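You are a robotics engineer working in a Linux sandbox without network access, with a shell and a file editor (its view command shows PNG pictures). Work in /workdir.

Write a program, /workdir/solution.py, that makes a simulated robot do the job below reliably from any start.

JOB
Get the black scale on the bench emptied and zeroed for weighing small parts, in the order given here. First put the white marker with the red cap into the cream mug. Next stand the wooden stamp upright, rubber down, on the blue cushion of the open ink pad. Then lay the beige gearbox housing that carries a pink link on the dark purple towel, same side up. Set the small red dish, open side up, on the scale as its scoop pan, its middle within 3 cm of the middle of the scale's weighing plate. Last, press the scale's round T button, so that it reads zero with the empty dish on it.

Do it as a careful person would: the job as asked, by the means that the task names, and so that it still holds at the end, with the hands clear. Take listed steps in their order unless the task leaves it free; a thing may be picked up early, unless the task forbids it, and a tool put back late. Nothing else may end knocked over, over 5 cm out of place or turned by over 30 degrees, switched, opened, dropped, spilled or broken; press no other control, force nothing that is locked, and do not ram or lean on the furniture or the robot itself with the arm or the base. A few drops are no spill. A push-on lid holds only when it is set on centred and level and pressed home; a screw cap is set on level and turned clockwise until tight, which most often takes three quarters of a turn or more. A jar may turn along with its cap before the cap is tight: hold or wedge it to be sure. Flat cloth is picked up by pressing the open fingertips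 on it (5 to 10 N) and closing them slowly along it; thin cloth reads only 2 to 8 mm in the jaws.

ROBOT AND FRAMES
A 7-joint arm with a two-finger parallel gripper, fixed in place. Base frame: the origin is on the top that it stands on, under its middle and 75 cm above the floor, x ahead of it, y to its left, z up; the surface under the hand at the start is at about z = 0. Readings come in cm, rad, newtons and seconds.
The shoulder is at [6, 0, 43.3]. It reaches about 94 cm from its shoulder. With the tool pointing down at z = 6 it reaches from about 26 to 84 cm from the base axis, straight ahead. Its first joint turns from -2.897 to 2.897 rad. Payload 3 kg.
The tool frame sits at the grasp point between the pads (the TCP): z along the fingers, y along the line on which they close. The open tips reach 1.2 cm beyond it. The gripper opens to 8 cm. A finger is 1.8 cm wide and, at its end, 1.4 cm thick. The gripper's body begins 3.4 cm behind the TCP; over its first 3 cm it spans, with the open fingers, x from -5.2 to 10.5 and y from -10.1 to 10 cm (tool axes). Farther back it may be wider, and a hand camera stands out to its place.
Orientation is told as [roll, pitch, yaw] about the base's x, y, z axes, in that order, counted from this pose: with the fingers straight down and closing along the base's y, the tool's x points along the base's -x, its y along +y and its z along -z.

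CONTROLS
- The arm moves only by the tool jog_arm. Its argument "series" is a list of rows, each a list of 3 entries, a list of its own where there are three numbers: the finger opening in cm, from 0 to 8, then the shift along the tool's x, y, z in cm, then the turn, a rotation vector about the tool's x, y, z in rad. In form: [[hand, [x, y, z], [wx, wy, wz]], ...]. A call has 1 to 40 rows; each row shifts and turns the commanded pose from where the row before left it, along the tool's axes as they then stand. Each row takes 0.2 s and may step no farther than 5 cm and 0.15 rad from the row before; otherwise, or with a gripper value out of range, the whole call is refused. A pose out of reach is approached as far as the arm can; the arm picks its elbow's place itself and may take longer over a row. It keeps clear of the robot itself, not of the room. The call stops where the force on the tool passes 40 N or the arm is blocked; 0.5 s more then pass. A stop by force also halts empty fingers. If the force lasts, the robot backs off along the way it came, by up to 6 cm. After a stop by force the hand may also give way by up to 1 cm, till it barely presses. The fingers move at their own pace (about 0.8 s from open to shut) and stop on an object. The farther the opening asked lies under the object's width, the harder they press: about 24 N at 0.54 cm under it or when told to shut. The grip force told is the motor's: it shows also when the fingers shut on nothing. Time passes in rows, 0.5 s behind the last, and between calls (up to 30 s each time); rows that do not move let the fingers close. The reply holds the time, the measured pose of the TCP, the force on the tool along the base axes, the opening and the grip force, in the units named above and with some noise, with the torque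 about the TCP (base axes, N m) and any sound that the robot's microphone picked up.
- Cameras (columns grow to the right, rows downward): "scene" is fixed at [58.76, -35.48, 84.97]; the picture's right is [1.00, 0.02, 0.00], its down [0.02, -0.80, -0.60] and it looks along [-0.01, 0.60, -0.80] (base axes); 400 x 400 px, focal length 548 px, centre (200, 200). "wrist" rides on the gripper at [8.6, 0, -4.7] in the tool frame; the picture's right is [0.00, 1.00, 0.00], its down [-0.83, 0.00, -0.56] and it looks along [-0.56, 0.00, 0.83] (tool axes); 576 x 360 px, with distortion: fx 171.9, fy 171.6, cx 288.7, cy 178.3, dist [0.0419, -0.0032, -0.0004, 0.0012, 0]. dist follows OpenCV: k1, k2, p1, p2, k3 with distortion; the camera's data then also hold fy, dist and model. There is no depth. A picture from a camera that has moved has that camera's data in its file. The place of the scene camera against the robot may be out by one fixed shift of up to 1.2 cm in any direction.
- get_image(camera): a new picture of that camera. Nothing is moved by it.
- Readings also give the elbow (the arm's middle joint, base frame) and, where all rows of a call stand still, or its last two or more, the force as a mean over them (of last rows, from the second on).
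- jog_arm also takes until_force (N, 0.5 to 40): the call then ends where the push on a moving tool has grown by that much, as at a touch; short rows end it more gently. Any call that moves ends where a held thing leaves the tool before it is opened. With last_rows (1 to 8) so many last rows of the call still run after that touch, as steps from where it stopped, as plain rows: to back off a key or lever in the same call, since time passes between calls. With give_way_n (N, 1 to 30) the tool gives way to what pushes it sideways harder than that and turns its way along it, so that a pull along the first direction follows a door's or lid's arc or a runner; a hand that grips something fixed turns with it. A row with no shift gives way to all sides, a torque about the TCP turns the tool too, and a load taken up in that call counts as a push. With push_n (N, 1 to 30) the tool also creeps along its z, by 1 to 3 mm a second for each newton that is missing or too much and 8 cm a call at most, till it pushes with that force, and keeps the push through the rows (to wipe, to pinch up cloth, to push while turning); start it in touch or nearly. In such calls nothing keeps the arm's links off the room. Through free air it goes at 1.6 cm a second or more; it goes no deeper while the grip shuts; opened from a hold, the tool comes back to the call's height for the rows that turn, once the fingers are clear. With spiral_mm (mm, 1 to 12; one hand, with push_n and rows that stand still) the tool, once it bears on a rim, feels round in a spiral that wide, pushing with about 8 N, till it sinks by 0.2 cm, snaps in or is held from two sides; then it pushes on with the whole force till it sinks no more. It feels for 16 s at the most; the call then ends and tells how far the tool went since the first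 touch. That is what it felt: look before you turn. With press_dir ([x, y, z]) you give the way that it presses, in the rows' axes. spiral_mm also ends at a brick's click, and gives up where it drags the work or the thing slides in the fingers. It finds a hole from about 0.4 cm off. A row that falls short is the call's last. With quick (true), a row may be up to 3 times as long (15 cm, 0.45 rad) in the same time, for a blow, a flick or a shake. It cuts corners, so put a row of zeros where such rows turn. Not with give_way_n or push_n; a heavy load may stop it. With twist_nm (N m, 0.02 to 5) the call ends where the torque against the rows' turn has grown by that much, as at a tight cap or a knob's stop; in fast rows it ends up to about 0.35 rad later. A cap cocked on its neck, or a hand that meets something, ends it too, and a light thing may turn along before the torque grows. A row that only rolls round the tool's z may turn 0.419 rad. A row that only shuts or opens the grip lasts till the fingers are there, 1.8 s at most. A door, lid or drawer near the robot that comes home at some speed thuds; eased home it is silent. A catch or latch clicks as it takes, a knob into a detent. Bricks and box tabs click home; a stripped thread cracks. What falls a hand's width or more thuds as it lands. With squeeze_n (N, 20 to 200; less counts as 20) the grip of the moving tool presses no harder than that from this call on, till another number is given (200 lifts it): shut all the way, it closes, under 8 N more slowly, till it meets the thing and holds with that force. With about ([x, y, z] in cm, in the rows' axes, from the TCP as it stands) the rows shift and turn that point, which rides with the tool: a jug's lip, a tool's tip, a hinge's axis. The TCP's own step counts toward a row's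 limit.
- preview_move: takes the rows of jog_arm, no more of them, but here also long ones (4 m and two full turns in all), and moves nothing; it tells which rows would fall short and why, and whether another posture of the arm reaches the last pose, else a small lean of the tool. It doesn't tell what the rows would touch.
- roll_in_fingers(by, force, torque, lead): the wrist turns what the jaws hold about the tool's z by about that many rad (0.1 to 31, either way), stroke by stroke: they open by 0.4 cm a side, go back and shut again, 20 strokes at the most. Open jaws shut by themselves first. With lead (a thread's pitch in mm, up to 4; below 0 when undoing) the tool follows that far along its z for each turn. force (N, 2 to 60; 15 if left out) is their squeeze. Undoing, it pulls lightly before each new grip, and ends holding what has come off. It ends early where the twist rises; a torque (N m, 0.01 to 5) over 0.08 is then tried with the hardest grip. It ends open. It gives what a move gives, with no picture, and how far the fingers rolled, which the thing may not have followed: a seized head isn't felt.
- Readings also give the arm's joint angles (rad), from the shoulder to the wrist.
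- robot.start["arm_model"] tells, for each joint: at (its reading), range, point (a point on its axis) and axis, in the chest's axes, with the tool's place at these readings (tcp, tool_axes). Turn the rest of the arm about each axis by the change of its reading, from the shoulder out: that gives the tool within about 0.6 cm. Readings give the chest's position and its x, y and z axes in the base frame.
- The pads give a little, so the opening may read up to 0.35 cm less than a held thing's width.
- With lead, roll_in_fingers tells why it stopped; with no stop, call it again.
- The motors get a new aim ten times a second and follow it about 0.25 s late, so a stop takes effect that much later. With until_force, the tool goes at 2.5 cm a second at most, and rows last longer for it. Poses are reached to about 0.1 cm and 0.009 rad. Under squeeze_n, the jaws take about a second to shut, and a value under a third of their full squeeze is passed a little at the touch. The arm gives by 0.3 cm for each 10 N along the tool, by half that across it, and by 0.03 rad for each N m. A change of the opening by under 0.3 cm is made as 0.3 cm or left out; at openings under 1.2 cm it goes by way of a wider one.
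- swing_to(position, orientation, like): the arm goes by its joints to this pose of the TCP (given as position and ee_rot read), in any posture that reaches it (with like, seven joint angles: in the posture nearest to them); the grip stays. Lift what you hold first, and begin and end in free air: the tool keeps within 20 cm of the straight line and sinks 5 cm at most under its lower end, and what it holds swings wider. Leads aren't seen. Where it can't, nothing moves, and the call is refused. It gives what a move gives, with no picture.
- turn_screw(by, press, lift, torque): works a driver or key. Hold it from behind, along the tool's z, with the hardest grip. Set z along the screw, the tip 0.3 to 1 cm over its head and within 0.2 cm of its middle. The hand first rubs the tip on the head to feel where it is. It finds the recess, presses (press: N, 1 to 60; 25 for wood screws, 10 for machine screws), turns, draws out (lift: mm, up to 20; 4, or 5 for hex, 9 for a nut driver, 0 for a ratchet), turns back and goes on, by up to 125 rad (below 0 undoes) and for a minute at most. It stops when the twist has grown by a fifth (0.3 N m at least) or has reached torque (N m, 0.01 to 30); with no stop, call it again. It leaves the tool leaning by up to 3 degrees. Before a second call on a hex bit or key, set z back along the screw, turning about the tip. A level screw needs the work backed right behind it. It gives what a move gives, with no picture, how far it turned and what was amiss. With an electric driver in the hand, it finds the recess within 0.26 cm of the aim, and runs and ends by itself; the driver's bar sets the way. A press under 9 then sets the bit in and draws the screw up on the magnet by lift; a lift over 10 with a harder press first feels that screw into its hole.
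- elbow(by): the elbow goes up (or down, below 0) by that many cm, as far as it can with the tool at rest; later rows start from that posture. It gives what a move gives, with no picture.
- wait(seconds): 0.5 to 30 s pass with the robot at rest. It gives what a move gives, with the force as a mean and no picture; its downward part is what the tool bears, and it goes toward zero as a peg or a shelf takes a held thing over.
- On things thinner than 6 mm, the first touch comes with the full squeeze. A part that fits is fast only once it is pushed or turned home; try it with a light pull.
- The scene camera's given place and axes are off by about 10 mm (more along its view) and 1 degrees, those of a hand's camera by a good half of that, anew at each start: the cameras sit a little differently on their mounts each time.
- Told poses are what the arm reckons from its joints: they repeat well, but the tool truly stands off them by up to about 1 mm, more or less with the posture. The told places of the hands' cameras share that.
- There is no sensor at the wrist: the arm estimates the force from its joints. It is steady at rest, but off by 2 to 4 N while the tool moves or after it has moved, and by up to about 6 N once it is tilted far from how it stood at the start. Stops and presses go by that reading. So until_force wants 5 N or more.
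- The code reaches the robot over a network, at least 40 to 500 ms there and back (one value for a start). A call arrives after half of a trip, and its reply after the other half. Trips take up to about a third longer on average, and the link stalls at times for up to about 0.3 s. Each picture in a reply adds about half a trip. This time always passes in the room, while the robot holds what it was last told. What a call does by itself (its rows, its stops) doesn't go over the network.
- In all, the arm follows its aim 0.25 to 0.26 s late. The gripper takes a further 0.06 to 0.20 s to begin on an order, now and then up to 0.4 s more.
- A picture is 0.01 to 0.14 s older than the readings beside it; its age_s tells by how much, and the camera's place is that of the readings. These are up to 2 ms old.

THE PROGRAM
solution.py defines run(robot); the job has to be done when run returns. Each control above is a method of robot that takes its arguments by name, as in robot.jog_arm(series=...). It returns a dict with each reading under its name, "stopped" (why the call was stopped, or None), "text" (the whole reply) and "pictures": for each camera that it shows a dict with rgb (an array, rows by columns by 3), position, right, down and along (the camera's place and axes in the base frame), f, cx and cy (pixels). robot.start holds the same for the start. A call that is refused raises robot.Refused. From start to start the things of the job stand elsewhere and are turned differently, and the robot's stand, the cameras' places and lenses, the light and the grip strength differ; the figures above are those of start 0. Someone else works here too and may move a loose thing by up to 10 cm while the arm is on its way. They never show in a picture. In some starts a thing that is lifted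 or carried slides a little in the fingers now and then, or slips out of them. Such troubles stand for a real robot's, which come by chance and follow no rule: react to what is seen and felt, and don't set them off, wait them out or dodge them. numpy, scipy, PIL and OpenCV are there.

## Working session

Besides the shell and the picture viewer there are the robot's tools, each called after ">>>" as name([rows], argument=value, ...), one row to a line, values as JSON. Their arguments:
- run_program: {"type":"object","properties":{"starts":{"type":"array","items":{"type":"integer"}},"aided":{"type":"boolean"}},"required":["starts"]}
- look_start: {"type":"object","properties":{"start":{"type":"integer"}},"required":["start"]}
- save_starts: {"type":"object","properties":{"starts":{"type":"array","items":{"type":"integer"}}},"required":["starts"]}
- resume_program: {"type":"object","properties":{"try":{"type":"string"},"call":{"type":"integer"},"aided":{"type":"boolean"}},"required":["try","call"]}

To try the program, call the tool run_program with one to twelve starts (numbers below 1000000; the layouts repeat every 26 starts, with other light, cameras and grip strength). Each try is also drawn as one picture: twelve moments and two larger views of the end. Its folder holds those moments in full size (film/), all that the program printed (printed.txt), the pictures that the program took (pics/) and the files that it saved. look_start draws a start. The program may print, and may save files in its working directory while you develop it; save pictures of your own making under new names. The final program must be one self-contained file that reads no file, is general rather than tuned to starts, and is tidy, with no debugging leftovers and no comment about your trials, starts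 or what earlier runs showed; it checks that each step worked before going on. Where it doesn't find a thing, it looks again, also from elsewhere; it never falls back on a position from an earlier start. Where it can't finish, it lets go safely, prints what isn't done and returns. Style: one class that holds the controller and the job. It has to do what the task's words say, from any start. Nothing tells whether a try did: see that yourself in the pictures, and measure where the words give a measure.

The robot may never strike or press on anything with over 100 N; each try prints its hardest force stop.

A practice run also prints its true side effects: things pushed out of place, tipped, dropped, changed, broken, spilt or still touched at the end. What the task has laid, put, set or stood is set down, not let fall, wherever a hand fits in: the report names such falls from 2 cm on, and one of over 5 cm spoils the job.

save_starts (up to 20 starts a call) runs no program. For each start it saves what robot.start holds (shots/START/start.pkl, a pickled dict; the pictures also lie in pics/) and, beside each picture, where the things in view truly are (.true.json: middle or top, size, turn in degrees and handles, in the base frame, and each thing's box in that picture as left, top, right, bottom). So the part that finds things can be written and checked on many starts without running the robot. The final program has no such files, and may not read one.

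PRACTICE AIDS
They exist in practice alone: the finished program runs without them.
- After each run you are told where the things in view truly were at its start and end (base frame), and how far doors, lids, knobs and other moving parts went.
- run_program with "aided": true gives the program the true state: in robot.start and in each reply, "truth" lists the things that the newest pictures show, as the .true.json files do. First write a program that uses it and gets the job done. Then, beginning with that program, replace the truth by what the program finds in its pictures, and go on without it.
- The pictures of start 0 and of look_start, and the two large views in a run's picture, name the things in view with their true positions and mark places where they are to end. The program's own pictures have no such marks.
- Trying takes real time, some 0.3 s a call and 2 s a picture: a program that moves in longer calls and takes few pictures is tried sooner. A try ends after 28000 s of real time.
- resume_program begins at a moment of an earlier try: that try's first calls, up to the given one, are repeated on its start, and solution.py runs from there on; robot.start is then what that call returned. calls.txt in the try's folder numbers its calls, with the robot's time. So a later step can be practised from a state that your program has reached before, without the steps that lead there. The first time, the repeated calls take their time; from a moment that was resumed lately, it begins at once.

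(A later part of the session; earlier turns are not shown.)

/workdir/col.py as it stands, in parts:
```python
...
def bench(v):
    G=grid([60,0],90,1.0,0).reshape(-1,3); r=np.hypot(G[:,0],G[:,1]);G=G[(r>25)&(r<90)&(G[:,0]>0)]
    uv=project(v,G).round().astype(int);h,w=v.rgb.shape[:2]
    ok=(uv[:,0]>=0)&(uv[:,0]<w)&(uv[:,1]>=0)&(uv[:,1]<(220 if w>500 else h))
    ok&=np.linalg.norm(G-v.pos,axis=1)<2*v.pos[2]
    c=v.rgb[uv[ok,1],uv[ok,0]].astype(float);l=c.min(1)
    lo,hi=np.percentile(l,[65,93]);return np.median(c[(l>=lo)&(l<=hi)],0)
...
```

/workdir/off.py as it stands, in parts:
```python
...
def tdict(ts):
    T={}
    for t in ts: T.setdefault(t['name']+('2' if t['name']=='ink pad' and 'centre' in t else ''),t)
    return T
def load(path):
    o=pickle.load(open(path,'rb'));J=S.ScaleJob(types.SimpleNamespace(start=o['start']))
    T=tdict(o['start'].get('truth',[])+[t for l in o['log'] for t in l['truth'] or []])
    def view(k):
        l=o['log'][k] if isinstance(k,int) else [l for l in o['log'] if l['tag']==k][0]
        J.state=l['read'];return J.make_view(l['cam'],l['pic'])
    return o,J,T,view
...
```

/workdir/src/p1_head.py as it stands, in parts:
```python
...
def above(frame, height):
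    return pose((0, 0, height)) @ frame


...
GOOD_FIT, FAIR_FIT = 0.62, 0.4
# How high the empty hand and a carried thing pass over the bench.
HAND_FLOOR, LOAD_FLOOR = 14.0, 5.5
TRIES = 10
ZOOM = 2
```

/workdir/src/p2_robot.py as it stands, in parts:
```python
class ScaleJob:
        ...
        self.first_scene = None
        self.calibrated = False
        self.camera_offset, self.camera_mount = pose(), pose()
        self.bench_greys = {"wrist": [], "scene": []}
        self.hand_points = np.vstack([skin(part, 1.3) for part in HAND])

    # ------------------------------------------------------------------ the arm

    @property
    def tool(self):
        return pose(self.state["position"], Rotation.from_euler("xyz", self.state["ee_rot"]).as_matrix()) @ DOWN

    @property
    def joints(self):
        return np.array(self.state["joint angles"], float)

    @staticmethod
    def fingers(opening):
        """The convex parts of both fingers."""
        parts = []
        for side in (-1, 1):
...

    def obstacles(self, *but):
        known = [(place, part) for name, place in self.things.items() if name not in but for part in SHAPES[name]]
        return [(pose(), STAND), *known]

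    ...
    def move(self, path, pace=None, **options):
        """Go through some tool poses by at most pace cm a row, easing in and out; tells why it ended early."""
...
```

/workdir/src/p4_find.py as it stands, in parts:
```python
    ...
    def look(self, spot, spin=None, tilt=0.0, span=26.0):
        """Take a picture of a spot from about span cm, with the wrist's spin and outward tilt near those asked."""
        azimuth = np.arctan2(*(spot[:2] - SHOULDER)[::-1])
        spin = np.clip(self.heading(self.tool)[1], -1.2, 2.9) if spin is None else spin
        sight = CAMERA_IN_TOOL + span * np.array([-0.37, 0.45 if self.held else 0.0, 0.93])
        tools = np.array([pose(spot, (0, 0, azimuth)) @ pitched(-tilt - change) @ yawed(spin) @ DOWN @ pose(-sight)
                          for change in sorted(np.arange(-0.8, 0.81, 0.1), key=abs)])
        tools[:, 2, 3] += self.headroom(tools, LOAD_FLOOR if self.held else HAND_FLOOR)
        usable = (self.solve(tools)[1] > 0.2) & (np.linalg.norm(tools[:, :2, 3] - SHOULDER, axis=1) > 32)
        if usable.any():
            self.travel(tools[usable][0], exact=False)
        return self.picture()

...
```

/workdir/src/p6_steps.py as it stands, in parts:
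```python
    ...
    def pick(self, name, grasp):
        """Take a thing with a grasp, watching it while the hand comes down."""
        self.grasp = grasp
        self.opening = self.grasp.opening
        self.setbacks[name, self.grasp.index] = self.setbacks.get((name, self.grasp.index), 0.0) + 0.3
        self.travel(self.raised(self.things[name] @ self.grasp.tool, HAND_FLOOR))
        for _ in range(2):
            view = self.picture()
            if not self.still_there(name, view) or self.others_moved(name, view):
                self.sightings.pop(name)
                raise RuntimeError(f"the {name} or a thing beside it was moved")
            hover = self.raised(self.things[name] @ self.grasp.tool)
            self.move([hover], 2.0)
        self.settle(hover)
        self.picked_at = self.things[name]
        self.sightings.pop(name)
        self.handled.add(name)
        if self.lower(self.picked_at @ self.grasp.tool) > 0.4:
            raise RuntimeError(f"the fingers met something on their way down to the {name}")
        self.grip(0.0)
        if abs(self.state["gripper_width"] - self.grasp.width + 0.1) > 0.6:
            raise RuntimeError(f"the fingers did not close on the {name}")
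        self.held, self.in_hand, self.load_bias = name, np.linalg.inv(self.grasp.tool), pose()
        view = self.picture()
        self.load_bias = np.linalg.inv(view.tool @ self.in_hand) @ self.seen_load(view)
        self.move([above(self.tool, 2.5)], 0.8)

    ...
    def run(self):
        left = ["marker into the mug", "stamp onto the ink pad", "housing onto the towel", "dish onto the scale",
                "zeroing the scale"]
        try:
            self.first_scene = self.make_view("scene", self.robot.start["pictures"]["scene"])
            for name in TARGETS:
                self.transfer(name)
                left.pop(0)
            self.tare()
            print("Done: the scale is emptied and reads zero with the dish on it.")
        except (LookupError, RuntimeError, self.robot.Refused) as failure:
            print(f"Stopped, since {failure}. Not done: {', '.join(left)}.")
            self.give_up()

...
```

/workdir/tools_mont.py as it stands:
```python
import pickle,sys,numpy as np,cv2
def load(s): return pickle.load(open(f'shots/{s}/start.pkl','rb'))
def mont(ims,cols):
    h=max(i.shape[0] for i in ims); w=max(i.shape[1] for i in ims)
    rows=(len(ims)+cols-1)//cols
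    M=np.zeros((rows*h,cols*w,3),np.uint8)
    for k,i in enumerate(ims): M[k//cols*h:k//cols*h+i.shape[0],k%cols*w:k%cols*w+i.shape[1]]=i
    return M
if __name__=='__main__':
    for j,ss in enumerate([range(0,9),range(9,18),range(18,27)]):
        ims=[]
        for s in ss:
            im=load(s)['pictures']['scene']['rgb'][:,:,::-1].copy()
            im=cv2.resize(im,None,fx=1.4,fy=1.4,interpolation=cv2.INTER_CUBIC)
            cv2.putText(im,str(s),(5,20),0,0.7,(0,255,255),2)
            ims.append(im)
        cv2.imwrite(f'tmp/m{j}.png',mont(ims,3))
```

>>> run_program(starts=[19,20,22,23,24,15], aided=true)

```text
start 19: the program ran to its end; ended at 362 s after 189 calls; force stops 0; side effects: none; picture: runs/012_start19/film.png
truly, at the start (base frame, cm): marker pen middle [57.0, 16.2, 2.7], turned 180.0 degrees; mug middle [34.1, -8.7, 4.8], turned -175.0 degrees; rubber stamp middle [62.0, 28.7, 5.7], turned 179.0 degrees; ink pad top [60.5, -2.7, 1.4], turned 122.0 degrees; housing with a loose link middle [52.8, 25.4, 2.9], turned 180.0 degrees; microfibre towel middle [10.1, 49.8, 0.9], its own corners [[11.9, 53.3, 0.3], [-1.9, 62.7, 0.1], [-2.1, 37.5, 0.4], [21.1, 37.3, 0.8]], 73% lying open; reject dish middle [40.1, 26.8, 1.3], turned 12.0 degrees; parts scale pan top [57.0, 22.7, 1.8], turned 180.0 degrees; toy motor middle [26.7, 45.9, 2.2], turned -180.0 degrees; toy motor middle [29.3, 41.7, 2.2], turned -180.0 degrees; toy motor middle [29.2, 46.0, 2.2], turned -178.0 degrees; toy motor middle [31.9, 37.5, 2.2], turned -178.0 degrees; toy motor middle [31.8, 41.8, 2.2], turned -178.0 degrees; toy motor middle [31.7, 46.0, 2.2], turned -179.0 degrees; toy motor middle [34.4, 37.5, 2.2], turned -179.0 degrees; blister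 tray middle [33.0, 43.9, 2.1], turned -179.0 degrees
truly, at the end (base frame, cm): marker pen middle [34.9, -7.4, 7.2], turned 136.0 degrees; mug middle [34.1, -8.7, 4.8], turned -175.0 degrees; rubber stamp middle [60.5, -2.8, 5.3], turned 126.0 degrees; ink pad top [60.5, -2.7, 1.4], turned 122.0 degrees; housing with a loose link middle [7.4, 47.5, 1.7], turned -165.0 degrees; microfibre towel middle [10.2, 49.8, 0.9], its own corners [[12.0, 53.2, 0.3], [-1.9, 62.7, 0.0], [-2.1, 37.5, 0.4], [21.0, 37.3, 0.9]], 73% lying open; reject dish middle [57.3, 22.4, 3.1], turned 0.0 degrees; parts scale pan top [57.0, 22.7, 1.8], turned 180.0 degrees; parts scale tare button middle [51.5, 33.1, 1.9], slid to -0.0 (shut 0.0, open 0.2); contact arm middle [60.0, 45.5, 7.6], turned to 100.0 degrees (shut -4.0, open 100.0); parts scale middle [57.0, 24.5, 0.9], turned 180.0 degrees; count key middle [49.4, 41.8, 1.8], slid to -0.0 (shut 0.0, open 0.2); piece counter middle [48.5, 40.0, 0.9], turned 180.0 degrees; zero key middle [47.0, 41.8, 1.8], slid to -0.0 (shut 0.0, open 0.2); motor tester middle [57.0, 50.0, 3.1], turned 180.0 degrees; toy motor middle [39.4, 37.6, 2.2], turned -179.0 degrees
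truly, parts that move: contact arm turns from -4 (shut) to 100 (open) degrees: 100 at the start, 100 to 100 on the way, 100 at the end; count key slides from 0 (shut) to 2 (open) mm: -0 at the start, -0 to -0 on the way, -0 at the end; parts scale tare button slides from 0 (shut) to 2 (open) mm: -0 at the start, -0 to 1.4 on the way, -0 at the end; zero key slides from 0 (shut) to 2 (open) mm: -0 at the start, -0 to -0 on the way, -0 at the end; test key slides from 0 (shut) to 2 (open) mm: -0 at the start, -0 to -0 on the way, -0 at the end
Starting anew, since the housing slipped out of the fingers.
Starting anew, since the fingers met something on their way down to the housing.
Done: the scale is emptied and reads zero with the dish on it.

start 20: the program ran to its end; ended at 254 s after 117 calls; force stops 0; side effects: stamp tipped; stamp on the floor; stamp was dropped, not set down; picture: runs/012_start20/film.png
truly, at the start (base frame, cm): marker pen middle [67.0, 16.2, 2.7], turned 180.0 degrees; mug middle [45.8, 0.5, 4.8], turned 158.0 degrees; rubber stamp middle [70.3, 23.4, 5.7], turned -62.0 degrees; ink pad top [69.1, -10.8, 1.4], turned 20.0 degrees; housing with a loose link middle [62.8, 25.4, 2.9], turned 180.0 degrees; microfibre towel middle [20.1, 49.8, 0.9], its own corners [[21.9, 53.3, 0.3], [8.1, 62.7, 0.1], [7.9, 37.5, 0.4], [31.1, 37.3, 0.8]], 73% lying open; reject dish middle [28.9, 24.2, 1.3], turned -115.0 degrees; parts scale pan top [67.0, 22.7, 1.8], turned 180.0 degrees; parts scale tare button middle [61.5, 33.1, 1.9], slid to -0.0 (shut 0.0, open 0.2); crank link middle [61.4, 23.7, 3.5], turned 180.0 degrees; toy motor middle [44.4, 37.5, 2.2], turned -179.0 degrees; toy motor middle [41.9, 37.4, 2.2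], turned -178.0 degrees; toy motor middle [46.9, 37.6, 2.2], turned -178.0 degrees; toy motor middle [49.4, 37.6, 2.2], turned -179.0 degrees; parts scale middle [67.0, 24.5, 0.9], turned 180.0 degrees; toy motor middle [44.3, 41.8, 2.2], turned -179.0 degrees
truly, at the end (base frame, cm): marker pen middle [45.9, 0.2, 7.2], turned 170.0 degrees; mug middle [45.8, 0.5, 4.8], turned 158.0 degrees; rubber stamp middle [41.7, -46.3, -73.4], turned 77.0 degrees; ink pad top [69.2, -10.9, 1.4], turned 20.0 degrees; housing with a loose link middle [62.8, 25.4, 2.9], turned 180.0 degrees; microfibre towel middle [20.1, 49.8, 0.9], its own corners [[21.9, 53.3, 0.3], [8.1, 62.7, 0.1], [7.9, 37.5, 0.4], [31.1, 37.3, 0.8]], 73% lying open; reject dish middle [28.9, 24.2, 1.3], turned -115.0 degrees; parts scale pan top [67.0, 22.7, 1.8], turned 180.0 degrees; parts scale tare button middle [61.5, 33.1, 1.9], slid to -0.0 (shut 0.0, open 0.2); ink pad middle [68.0, -7.5, 0.8], turned 20.0 degrees
truly, parts that move: parts scale tare button slides from 0 (shut) to 2 (open) mm: -0 at the start, -0 to -0 on the way, -0 at the end; contact arm turns from -4 (shut) to 100 (open) degrees: 100 at the start, 100 to 100 on the way, 100 at the end; count key slides from 0 (shut) to 2 (open) mm: -0 at the start, -0 to -0 on the way, -0 at the end; zero key slides from 0 (shut) to 2 (open) mm: -0 at the start, -0 to -0 on the way, -0 at the end; test key slides from 0 (shut) to 2 (open) mm: -0 at the start, -0 to -0 on the way, -0 at the end
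Starting anew, since the stamp slipped out of the fingers.
Stopped, since the stamp was not found. Not done: stamp onto the ink pad, housing onto the towel, dish onto the scale, zeroing the scale.

start 22: the program ran to its end; ended at 450 s after 213 calls; force stops 0; side effects: none; picture: runs/012_start22/film.png
truly, at the start (base frame, cm): marker pen middle [72.0, 16.2, 2.7], turned -180.0 degrees; mug middle [69.6, -2.0, 4.8], turned -147.0 degrees; rubber stamp middle [75.8, 27.2, 5.7], turned -161.0 degrees; ink pad top [91.6, 0.0, 1.4], turned -68.0 degrees; housing with a loose link middle [67.7, 25.4, 2.9], turned 180.0 degrees; microfibre towel middle [25.1, 49.8, 0.9], its own corners [[26.9, 53.3, 0.3], [13.1, 62.7, 0.1], [12.8, 37.5, 0.4], [36.0, 37.3, 0.8]], 73% lying open; reject dish middle [31.1, 22.9, 1.3], turned -72.0 degrees; parts scale pan top [72.0, 22.7, 1.8], turned 180.0 degrees; parts scale tare button middle [66.5, 33.1, 1.9], slid to -0.0 (shut 0.0, open 0.2); crank link middle [66.4, 23.8, 3.5], turned 180.0 degrees; toy motor middle [46.9, 37.5, 2.2], turned -178.0 degrees; toy motor middle [49.4, 37.5, 2.2], turned -179.0 degrees; toy motor middle [51.9, 37.6, 2.2], turned -178.0 degrees; toy motor middle [54.4, 37.7, 2.2], turned -179.0 degrees; parts scale middle [72.0, 24.5, 0.9], turned 180.0 degrees
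truly, at the end (base frame, cm): marker pen middle [70.0, 0.2, 7.2], turned 135.0 degrees; mug middle [69.6, -2.0, 4.8], turned -147.0 degrees; rubber stamp middle [91.8, 0.0, 5.3], turned 111.0 degrees; ink pad top [91.6, 0.0, 1.4], turned -68.0 degrees; housing with a loose link middle [20.5, 48.5, 1.6], turned -179.0 degrees; microfibre towel middle [25.1, 49.8, 0.9], its own corners [[26.9, 53.3, 0.3], [13.1, 62.7, 0.0], [12.9, 37.5, 0.4], [36.0, 37.3, 0.8]], 73% lying open; reject dish middle [71.9, 22.5, 3.1], turned -89.0 degrees; parts scale pan top [72.0, 22.7, 1.8], turned 180.0 degrees; parts scale tare button middle [66.5, 33.1, 1.9], slid to -0.0 (shut 0.0, open 0.2); contact arm middle [75.0, 45.6, 7.6], turned to 100.0 degrees (shut -4.0, open 100.0); parts scale middle [72.0, 24.5, 0.9], turned 180.0 degrees; count key middle [64.4, 41.8, 1.8], slid to -0.0 (shut 0.0, open 0.2); piece counter middle [63.5, 40.0, 0.9], turned 180.0 degrees; zero key middle [62.0, 41.8, 1.8], slid to -0.0 (shut 0.0, open 0.2); motor tester middle [72.0, 50.0, 3.1], turned 180.0 degrees; toy motor middle [54.4, 37.7, 2.2], turned -179.0 degrees
truly, parts that move: parts scale tare button slides from 0 (shut) to 2 (open) mm: -0 at the start, -0 to 2 on the way, -0 at the end; contact arm turns from -4 (shut) to 100 (open) degrees: 100 at the start, 100 to 100 on the way, 100 at the end; count key slides from 0 (shut) to 2 (open) mm: -0 at the start, -0 to -0 on the way, -0 at the end; zero key slides from 0 (shut) to 2 (open) mm: -0 at the start, -0 to -0 on the way, -0 at the end
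Starting anew, since the stamp slipped out of the fingers.
Starting anew, since the dish slipped out of the fingers.
Done: the scale is emptied and reads zero with the dish on it.

start 23: the program ran to its end; ended at 358 s after 159 calls; force stops 0; side effects: none; picture: runs/012_start23/film.png
truly, at the start (base frame, cm): marker pen middle [67.0, 16.2, 2.7], turned 180.0 degrees; mug middle [59.5, -9.2, 4.8], turned 68.0 degrees; rubber stamp middle [70.4, 28.5, 5.7], turned -45.0 degrees; ink pad top [83.2, -0.7, 1.4], turned -16.0 degrees; housing with a loose link middle [62.8, 25.4, 2.9], turned 180.0 degrees; microfibre towel middle [20.1, 49.8, 0.9], its own corners [[21.9, 53.3, 0.3], [8.1, 62.7, 0.1], [7.9, 37.5, 0.4], [31.1, 37.3, 0.8]], 73% lying open; reject dish middle [50.3, 24.1, 1.3], turned 58.0 degrees; parts scale pan top [67.0, 22.7, 1.8], turned 180.0 degrees; parts scale tare button middle [61.5, 33.1, 1.9], slid to -0.0 (shut 0.0, open 0.2); crank link middle [61.4, 23.7, 3.5], turned 180.0 degrees; parts scale middle [67.0, 24.5, 0.9], turned 180.0 degrees
truly, at the end (base frame, cm): marker pen middle [57.8, -10.9, 6.9], turned 160.0 degrees; mug middle [59.5, -9.2, 4.8], turned 68.0 degrees; rubber stamp middle [83.3, -0.8, 5.3], turned -13.0 degrees; ink pad top [83.2, -0.7, 1.4], turned -16.0 degrees; housing with a loose link middle [15.7, 48.7, 1.6], turned -180.0 degrees; microfibre towel middle [20.1, 49.8, 0.9], its own corners [[21.9, 53.3, 0.3], [8.1, 62.7, 0.0], [7.9, 37.5, 0.4], [31.1, 37.3, 0.8]], 73% lying open; reject dish middle [66.9, 22.3, 3.1], turned 90.0 degrees; parts scale pan top [67.0, 22.7, 1.8], turned 180.0 degrees; parts scale tare button middle [61.5, 33.1, 1.9], slid to -0.0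 (shut 0.0, open 0.2); contact arm middle [70.0, 45.5, 7.6], turned to 100.0 degrees (shut -4.0, open 100.0); parts scale middle [67.0, 24.5, 0.9], turned 180.0 degrees; count key middle [59.4, 41.8, 1.8], slid to -0.0 (shut 0.0, open 0.2); piece counter middle [58.5, 40.0, 0.9], turned 180.0 degrees; zero key middle [57.0, 41.8, 1.8], slid to -0.0 (shut 0.0, open 0.2); motor tester middle [67.0, 50.0, 3.1], turned 180.0 degrees; toy motor middle [49.4, 37.6, 2.2], turned -179.0 degrees
truly, parts that move: parts scale tare button slides from 0 (shut) to 2 (open) mm: -0 at the start, -0 to 1.9 on the way, -0 at the end; contact arm turns from -4 (shut) to 100 (open) degrees: 100 at the start, 100 to 100 on the way, 100 at the end; count key slides from 0 (shut) to 2 (open) mm: -0 at the start, -0 to -0 on the way, -0 at the end; zero key slides from 0 (shut) to 2 (open) mm: -0 at the start, -0 to -0 on the way, -0 at the end
Starting anew, since the marker slipped out of the fingers.
Starting anew, since the housing slipped out of the fingers.
Done: the scale is emptied and reads zero with the dish on it.

start 24: the program ran to its end; ended at 393 s after 198 calls; force stops 0; side effects: none; picture: runs/012_start24/film.png
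truly, at the start (base frame, cm): marker pen middle [77.0, 16.2, 2.7], turned 180.0 degrees; mug middle [54.1, -3.5, 4.8], turned -18.0 degrees; rubber stamp middle [81.6, 29.8, 5.7], turned -104.0 degrees; ink pad top [74.4, -4.5, 1.4], turned -105.0 degrees; housing with a loose link middle [72.1, 27.3, 3.0], turned -154.0 degrees; microfibre towel middle [30.1, 49.8, 0.9], its own corners [[31.9, 53.3, 0.3], [18.1, 62.7, 0.1], [17.9, 37.5, 0.4], [41.1, 37.3, 0.8]], 73% lying open; reject dish middle [37.2, 15.1, 1.3], turned -29.0 degrees; parts scale pan top [77.0, 22.7, 1.8], turned 180.0 degrees
truly, at the end (base frame, cm): marker pen middle [52.0, -1.4, 7.2], turned 108.0 degrees; mug middle [54.1, -3.5, 4.8], turned -18.0 degrees; housing with a loose link middle [25.8, 48.3, 1.6], turned 180.0 degrees; microfibre towel middle [30.1, 49.8, 0.9], its own corners [[31.9, 53.3, 0.3], [18.1, 62.7, 0.0], [17.9, 37.5, 0.4], [41.1, 37.3, 0.8]], 73% lying open; reject dish middle [77.0, 22.6, 3.1], turned 0.0 degrees; parts scale pan top [77.0, 22.7, 1.8], turned 180.0 degrees; parts scale tare button middle [71.5, 33.1, 1.9], slid to -0.0 (shut 0.0, open 0.2); contact arm middle [80.0, 45.5, 7.6], turned to 100.0 degrees (shut -4.0, open 100.0); parts scale middle [77.0, 24.5, 0.9], turned 180.0 degrees; count key middle [69.4, 41.8, 1.8], slid to -0.0 (shut 0.0, open 0.2); piece counter middle [68.5, 40.0, 0.9], turned 180.0 degrees; zero key middle [67.0, 41.8, 1.8], slid to -0.0 (shut 0.0, open 0.2); motor tester middle [77.0, 50.0, 3.1], turned 180.0 degrees; toy motor middle [59.4, 37.6, 2.2], turned -179.0 degrees; test key middle [73.8, 52.8, 3.6], slid to -0.0 (shut 0.0, open 0.2); toy motor middle [59.3, 41.9, 2.2], turned -179.0 degrees
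truly, parts that move: contact arm turns from -4 (shut) to 100 (open) degrees: 100 at the start, 100 to 100 on the way, 100 at the end; count key slides from 0 (shut) to 2 (open) mm: -0 at the start, -0 to -0 on the way, -0 at the end; zero key slides from 0 (shut) to 2 (open) mm: -0 at the start, -0 to -0 on the way, -0 at the end; test key slides from 0 (shut) to 2 (open) mm: -0 at the start, -0 to -0 on the way, -0 at the end; parts scale tare button slides from 0 (shut) to 2 (open) mm: -0 at the start, -0 to 1.6 on the way, -0 at the end
Starting anew, since the marker slipped out of the fingers.
Starting anew, since the dish slipped out of the fingers.
Done: the scale is emptied and reads zero with the dish on it.

start 15: the program ran to its end; ended at 312 s after 147 calls; force stops 0; side effects: stamp tipped; rubber stamp was let fall 4 cm into its place; picture: runs/012_start15/film.png
truly, at the start (base frame, cm): marker pen middle [72.0, 16.2, 2.7], turned -180.0 degrees; mug middle [53.5, 0.4, 4.8], turned 48.0 degrees; rubber stamp middle [76.8, 27.3, 5.7], turned 103.0 degrees; ink pad top [92.7, -1.0, 1.4], turned 51.0 degrees; housing with a loose link middle [67.4, 28.5, 2.9], turned -148.0 degrees; microfibre towel middle [25.1, 49.8, 0.9], its own corners [[26.9, 53.3, 0.3], [13.1, 62.7, 0.1], [12.8, 37.5, 0.4], [36.0, 37.3, 0.8]], 73% lying open; reject dish middle [54.6, 20.9, 1.3], turned -161.0 degrees; parts scale pan top [72.0, 22.7, 1.8], turned 180.0 degrees; toy motor middle [46.9, 37.5, 2.2], turned -178.0 degrees; toy motor middle [49.4, 37.5, 2.2], turned -179.0 degrees; toy motor middle [51.9, 37.6, 2.2], turned -178.0 degrees; toy motor middle [54.4, 37.7, 2.2], turned -179.0 degrees; toy motor middle [46.8, 41.8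, 2.2], turned -178.0 degrees; toy motor middle [44.3, 41.7, 2.2], turned -180.0 degrees; toy motor middle [49.3, 41.8, 2.2], turned -179.0 degrees; toy motor middle [51.8, 41.9, 2.2], turned -178.0 degrees
truly, at the end (base frame, cm): marker pen middle [50.9, -0.5, 7.2], turned 171.0 degrees; mug middle [53.5, 0.4, 4.8], turned 48.0 degrees; rubber stamp middle [98.6, -5.7, 1.9], turned 97.0 degrees; ink pad top [92.7, -1.0, 1.4], turned 51.0 degrees; housing with a loose link middle [67.4, 28.5, 2.9], turned -148.0 degrees; microfibre towel middle [25.1, 49.8, 0.9], its own corners [[26.9, 53.3, 0.3], [13.1, 62.7, 0.1], [12.8, 37.5, 0.4], [36.0, 37.3, 0.8]], 73% lying open; reject dish middle [54.6, 20.9, 1.3], turned -161.0 degrees; parts scale pan top [72.0, 22.7, 1.8], turned 180.0 degrees
truly, parts that move: contact arm turns from -4 (shut) to 100 (open) degrees: 100 at the start, 100 to 100 on the way, 100 at the end; count key slides from 0 (shut) to 2 (open) mm: -0 at the start, -0 to -0 on the way, -0 at the end; zero key slides from 0 (shut) to 2 (open) mm: -0 at the start, -0 to -0 on the way, -0 at the end
Starting anew, since the marker or a thing beside it was moved.
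Starting anew, since the stamp slipped out of the fingers.
Starting anew, since there is no way to take the stamp.
Stopped, since the stamp was not found. Not done: stamp onto the ink pad, housing onto the towel, dish onto the scale, zeroing the scale.
```

```bash
cd /workdir && for s in 20 15; do echo == $s; grep -B4 -A12 "^FAULT" runs/012_start$s/trace.txt | cut -c1-170; done; echo; sed -n '/^pick marker/,+22p' runs/012_start15/trace.txt | grep -v "^   #" | head -30; python3 - <<'E'
import sys; sys.path.insert(0,'/workdir')
from off import *
for d,n in(('runs/012_start20','rubber stamp'),('runs/012_start15','rubber stamp'),('runs/012_start15','marker pen'),('runs/012_start19','housing with a loose link')):
    o=pickle.load(open(d+'/out.pkl','rb'));last=None
    for k,l in enumerate(o['log']):
        t=tdict(l['truth'] or []).get(n)
        if t and (last is None or np.linalg.norm(np.array(t['centre'])-last)>.3): last=np.array(t['centre']);print(d,k,l['tag'],n[:6],last,t['yaw'])
E
```

```text
== 20
   #59 jog t133 n7  [70.16, 23.45, 10.35] F [0.8, 0.1, -1.6] w 3.0 g 41.0 j3 0.28  
put stamp pad
   #60 jog t135 n5  [70.17, 23.41, 11.71] F [1.0, -1.3, -1.9] w 3.0 g 40.5 j3 0.29  
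   #61 jog t140 n19  [69.89, -8.01, 11.55] F [-0.2, -0.9, -2.2] w 3.0 g 40.7 j3 -0.04  
FAULT ('drop', 'stamp', 0.9)
   #62 jog t142 n3  [69.89, -8.0, 11.53] F [-0.2, -0.9, -1.8] w 4.48 g 0.0 j3 -0.04  {'heard': 'thud'}
   #63 jog t144 n4  [69.89, -7.99, 11.53] F [-0.2, -0.9, -1.8] w 0.0 g 28.3 j3 -0.04  
   #64 jog t146 n5  [69.12, -10.88, 11.63] F [1.1, 0.6, -1.3] w 0.0 g 28.7 j3 -0.06  
 <- put RAISED the stamp slipped out of the fingers
let_go
   #65 jog t147 n3  [69.12, -10.88, 11.63] F [0.9, 0.6, -1.2] w 4.41 g 0.0 j3 -0.06  
   #66 jog t150 n8  [69.12, -10.88, 15.66] F [-0.4, -1.0, -2.5] w 4.41 g 0.1 j3 -0.07  
   #67 jog t152 n5  [69.12, -10.85, 15.99] F [0.8, -1.0, -2.2] w 4.41 g 0.1 j3 -0.07  
locate stamp
   #68 jog t154 n5  [69.18, -10.89, 17.71] F [0.6, -2.1, -1.4] w 8.02 g 0.0 j3 -0.07  
   #69 jog t155 n5  [68.83, -11.89, 19.46] F [0.2, -1.4, -0.5] w 8.02 g 0.1 j3 -0.07  
   pic 22 wrist #70
== 15
   #68 jog t147 n7  [76.65, 27.39, 10.45] F [0.3, 2.9, -1.6] w 2.96 g 28.8 j3 0.03  
put stamp pad
   #69 jog t149 n5  [76.67, 27.43, 11.67] F [-1.0, 1.4, -2.0] w 2.96 g 29.0 j3 0.04  
   #70 jog t153 n17  [92.48, -1.13, 11.75] F [-0.8, 1.5, -0.6] w 2.96 g 29.3 j3 0.04  
FAULT ('drop', 'stamp', 0.97)
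   #71 jog t154 n3  [92.47, -1.11, 11.74] F [-0.9, 1.6, -0.2] w 4.47 g 0.0 j3 0.04  
   #72 jog t156 n4  [92.47, -1.11, 11.74] F [-0.7, 1.7, -0.2] w 0.0 g 22.7 j3 0.04  
   #73 jog t158 n5  [92.52, -1.0, 11.68] F [-1.5, 3.3, 2.1] w 0.0 g 22.4 j3 0.04  
 <- put RAISED the stamp slipped out of the fingers
let_go
   #74 jog t160 n3  [92.52, -1.0, 11.68] F [-1.3, 3.3, 2.2] w 4.37 g 0.2 j3 0.04  
   #75 jog t162 n8  [92.52, -1.01, 15.73] F [-0.8, 2.7, -0.3] w 4.37 g 0.0 j3 0.03  
   #76 jog t164 n5  [92.48, -1.0, 16.28] F [-1.2, 0.6, -0.1] w 4.37 g 0.0 j3 0.03  
locate stamp
   #77 jog t166 n7  [89.91, -1.17, 19.26] F [0.4, 2.1, 0.4] w 7.96 g 0.1 j3 0.20  
   pic 26 wrist #78
   #79 jog t170 n15  [89.89, -6.76, 20.22] F [0.1, 1.8, 0.3] w 7.96 g 0.0 j3 -0.01  

pick marker
   pic 13 wrist #25
still_there marker
 <- still_there marker True [72.04, 16.27, 2.73]
others_moved marker
 <- others_moved False
   pic 14 wrist #27
still_there marker
 <- still_there marker False [72.04, 16.27, 2.73]
 <- pick RAISED the marker or a thing beside it was moved
locate marker
   pic 15 wrist #30
   pic 16 wrist #32
recognise marker 6
 <- recognise marker True [73.78, 18.56, 2.73]
 <- locate marker None [73.78, 18.56, 2.73]
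best_grasp marker
 <- best_grasp (54, 2.5)
pick marker
   pic 17 wrist #34
still_there marker
 <- still_there marker True [73.84, 18.6, 2.73]
others_moved marker
 <- others_moved False
   pic 18 wrist #36
still_there marker
 <- still_there marker True [73.79, 18.63, 2.73]
others_moved marker
 <- others_moved False
lower
runs/012_start20 0 locate:scale rubber [70.3 23.4  5.7] -62.0
runs/012_start20 22 locate:stamp rubber [ 41.7 -46.3 -73.4] 77.0
runs/012_start15 0 locate:scale rubber [76.8 27.3  5.7] 103.0
runs/012_start15 26 locate:stamp rubber [98.6 -5.7  1.9] 97.0
runs/012_start15 0 locate:scale marker [72.  16.2  2.7] -180.0
runs/012_start15 14 pick:marker marker [73.9 18.6  2.7] 179.0
runs/012_start15 20 put:marker marker [51.7 -0.7 17.4] 170.0
runs/012_start15 21 in_place:marker marker [50.9 -0.5  7.2] 171.0
runs/012_start19 0 locate:scale housin [52.8 25.4  2.9] 180.0
runs/012_start19 32 locate:housing housin [33.3 42.5  4.1] -173.0
runs/012_start19 45 put:housing housin [ 7.4 47.5  7.4] -165.0
runs/012_start19 46 in_place:housing/locate:housing housin [ 7.4 47.5  1.7] -165.0
```

View /workdir/runs/012_start20/film.png

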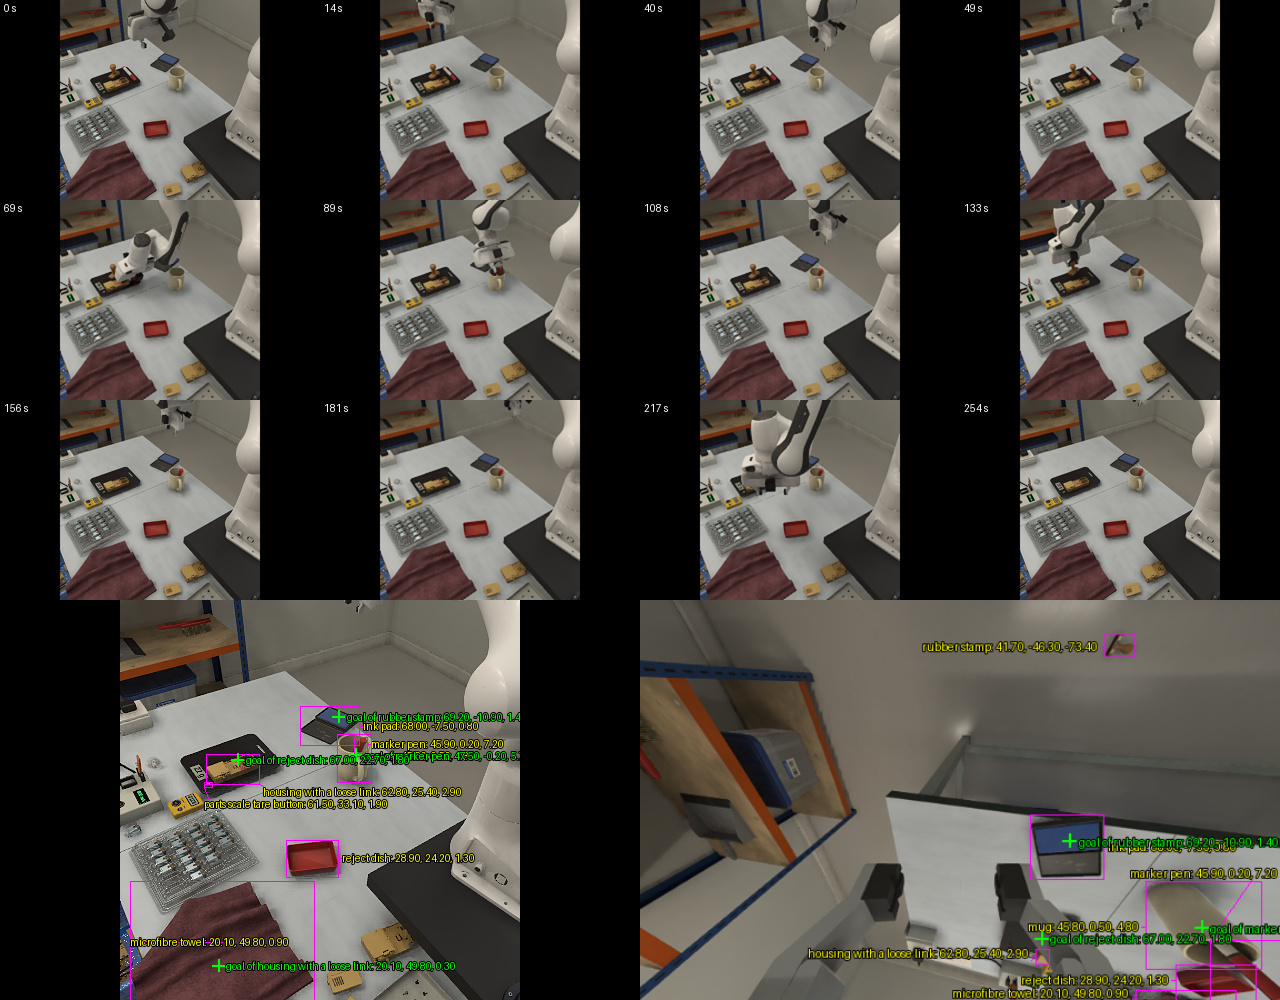

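```bash
cd /workdir && grep -B6 -A5 "left the tool" runs/010_start8/trace.txt runs/010_start9/trace.txt | cut -c24-220; grep -l "left the tool" runs/*/trace.txt; grep -A60 "^FAULT" runs/012_start19/trace.txt | grep -v "^   #\|^recog\|^still\|^others\|   pic" | head -24; grep -B8 "fingers met" runs/012_start19/trace.txt | cut -c1-170
```

```text
xt-   #84 jog t169 n7  [68.8, 24.12, 10.42] F [-1.1, -1.1, 1.7] w 3.0 g 30.1 j3 -0.02  
xt-   pic 33 wrist #85
xt-check_load
xt- <- check_load False
xt-put stamp
xt-   #86 jog t171 n5  [68.76, 24.15, 13.19] F [-0.5, -2.7, 1.7] w 3.0 g 30.0 j3 0.09  
xt:   #87 jog t174 n20  [85.05, 0.78, 13.3] F [-2.7, -1.5, 2.5] w 0.0 g 20.6 j3 -0.00 STOP stopped in row 14: the held thing left the tool; the command 
xt- <- put RAISED the stamp slipped out of the fingers
xt-let_go
xt-   #88 jog t176 n3  [85.06, 0.75, 13.3] F [-2.5, -1.1, 2.0] w 4.44 g 0.1 j3 -0.00  
xt-   #89 jog t179 n8  [85.1, 0.79, 17.33] F [-0.2, -0.6, 2.4] w 4.44 g 0.0 j3 0.02  
xt-   #90 jog t180 n5  [85.11, 0.79, 17.93] F [-1.2, -2.5, 1.8] w 4.44 g 0.2 j3 0.03  

xt-   #113 jog t257 n7  [48.45, 21.7, 4.56] F [1.3, 1.7, -3.2] w 6.86 g 36.8 j3 -0.01  
xt-   pic 36 wrist #114
xt-check_load
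xt- <- check_load False
xt-put dish
xt-   #115 jog t259 n5  [48.46, 21.69, 9.12] F [1.3, 0.9, 0.5] w 6.86 g 37.3 j3 -0.05  
xt:   #116 jog t261 n11  [57.36, 22.62, 9.15] F [1.9, -1.2, 1.3] w 0.31 g 0.0 j3 -0.13 STOP stopped in row 5: the held thing left the tool; the commande 
xt- <- put RAISED the dish slipped out of the fingers
xt-let_go
xt-   #117 jog t264 n3  [57.35, 22.58, 9.13] F [1.3, -1.1, 1.0] w 7.95 g 0.0 j3 -0.13  
xt-   #118 jog t266 n8  [57.4, 22.63, 13.11] F [0.5, 0.1, -1.6] w 7.95 g 0.0 j3 -0.15  
xt-   #119 jog t268 n5  [57.34, 22.61, 15.24] F [3.2, -0.2, -0.4] w 7.95 g 0.1 j3 -0.16  
runs/007_start0/trace.txt
runs/010_start8/trace.txt
runs/010_start9/trace.txt
FAULT ('drop', 'housing', 0.5)
 <- put RAISED the housing slipped out of the fingers
let_go
locate housing
 <- recognise housing False [7.67, 47.39, 5.49]
 <- recognise housing False [7.67, 47.39, 5.49]
 <- recognise housing True [33.74, 42.55, 2.47]
 <- locate housing None [33.74, 42.55, 2.47]
best_grasp housing
 <- best_grasp (1, 8.0)
pick housing
 <- still_there housing True [33.86, 42.62, 2.47]
 <- others_moved False
 <- still_there housing True [33.85, 42.68, 2.47]
 <- others_moved False
lower
 <- lower 1.1563097763330488
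 <- pick RAISED the fingers met something on their way down to the housing
locate housing
 <- still_there housing True [33.85, 42.68, 2.47]
others_moved housing
 <- others_moved False
   #121 jog t244 n5  [33.28, 43.45, 9.19] F [-1.5, 0.5, -0.4] w 7.98 g 0.1 j3 0.03  
lower
   #122 jog t247 n11 {'until_force': 6.0} [33.27, 43.51, 5.56] F [-2.3, 0.7, 0.3] w 7.98 g 0.1 j3 -0.05  
   #123 jog t248 n11 {'until_force': 6.0} [33.28, 43.48, 5.53] F [-2.4, 0.5, 0.7] w 7.98 g 0.0 j3 -0.05 STOP stopped in row 3: the force on the tool changed by as much a 
 <- lower 1.1563097763330488
 <- pick RAISED the fingers met something on their way down to the housing
```

```bash
cd /workdir && python3 - <<'E'
def sub(p,old,new,n=1):
    s=open(p).read();assert s.count(old)==n,(p,old,s.count(old));open(p,'w').write(s.replace(old,new))
sub('src/p1_head.py','''# How high the empty hand and a carried thing pass over the bench.
HAND_FLOOR, LOAD_FLOOR = 14.0, 5.5
''','''# How high the empty hand and each carried thing pass over the bench. The top-heavy stamp is kept low.
HAND_FLOOR = 14.0
LOAD_FLOORS = {"marker": 5.5, "stamp": 3.0, "housing": 5.5, "dish": 4.0}
''')
sub('src/p2_robot.py','LOAD_FLOOR if self.held else HAND_FLOOR','self.floor')
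sub('src/p4_find.py','LOAD_FLOOR if self.held else HAND_FLOOR','self.floor')
sub('src/p6_steps.py','LOAD_FLOOR','self.floor',2)
sub('src/p2_robot.py','''    def obstacles(self, *but):''','''    @property
    def floor(self):
        return LOAD_FLOORS.get(self.held, HAND_FLOOR)

    def obstacles(self, *but):''')
sub('src/p6_steps.py','self.move([above(self.tool, 2.5)], 0.8)','self.move([above(self.tool, 1.6)], 0.8)')
sub('src/p6_steps.py','except (LookupError, RuntimeError, self.robot.Refused) as failure:','except Exception as failure:')
E
grep -n LOAD_FLOOR src/*; ./build.sh dev
```

```text
src/p1_head.py:153:LOAD_FLOORS = {"marker": 5.5, "stamp": 3.0, "housing": 5.5, "dish": 4.0}
src/p2_robot.py:101:        return LOAD_FLOORS.get(self.held, HAND_FLOOR)
1221 solution.py
```

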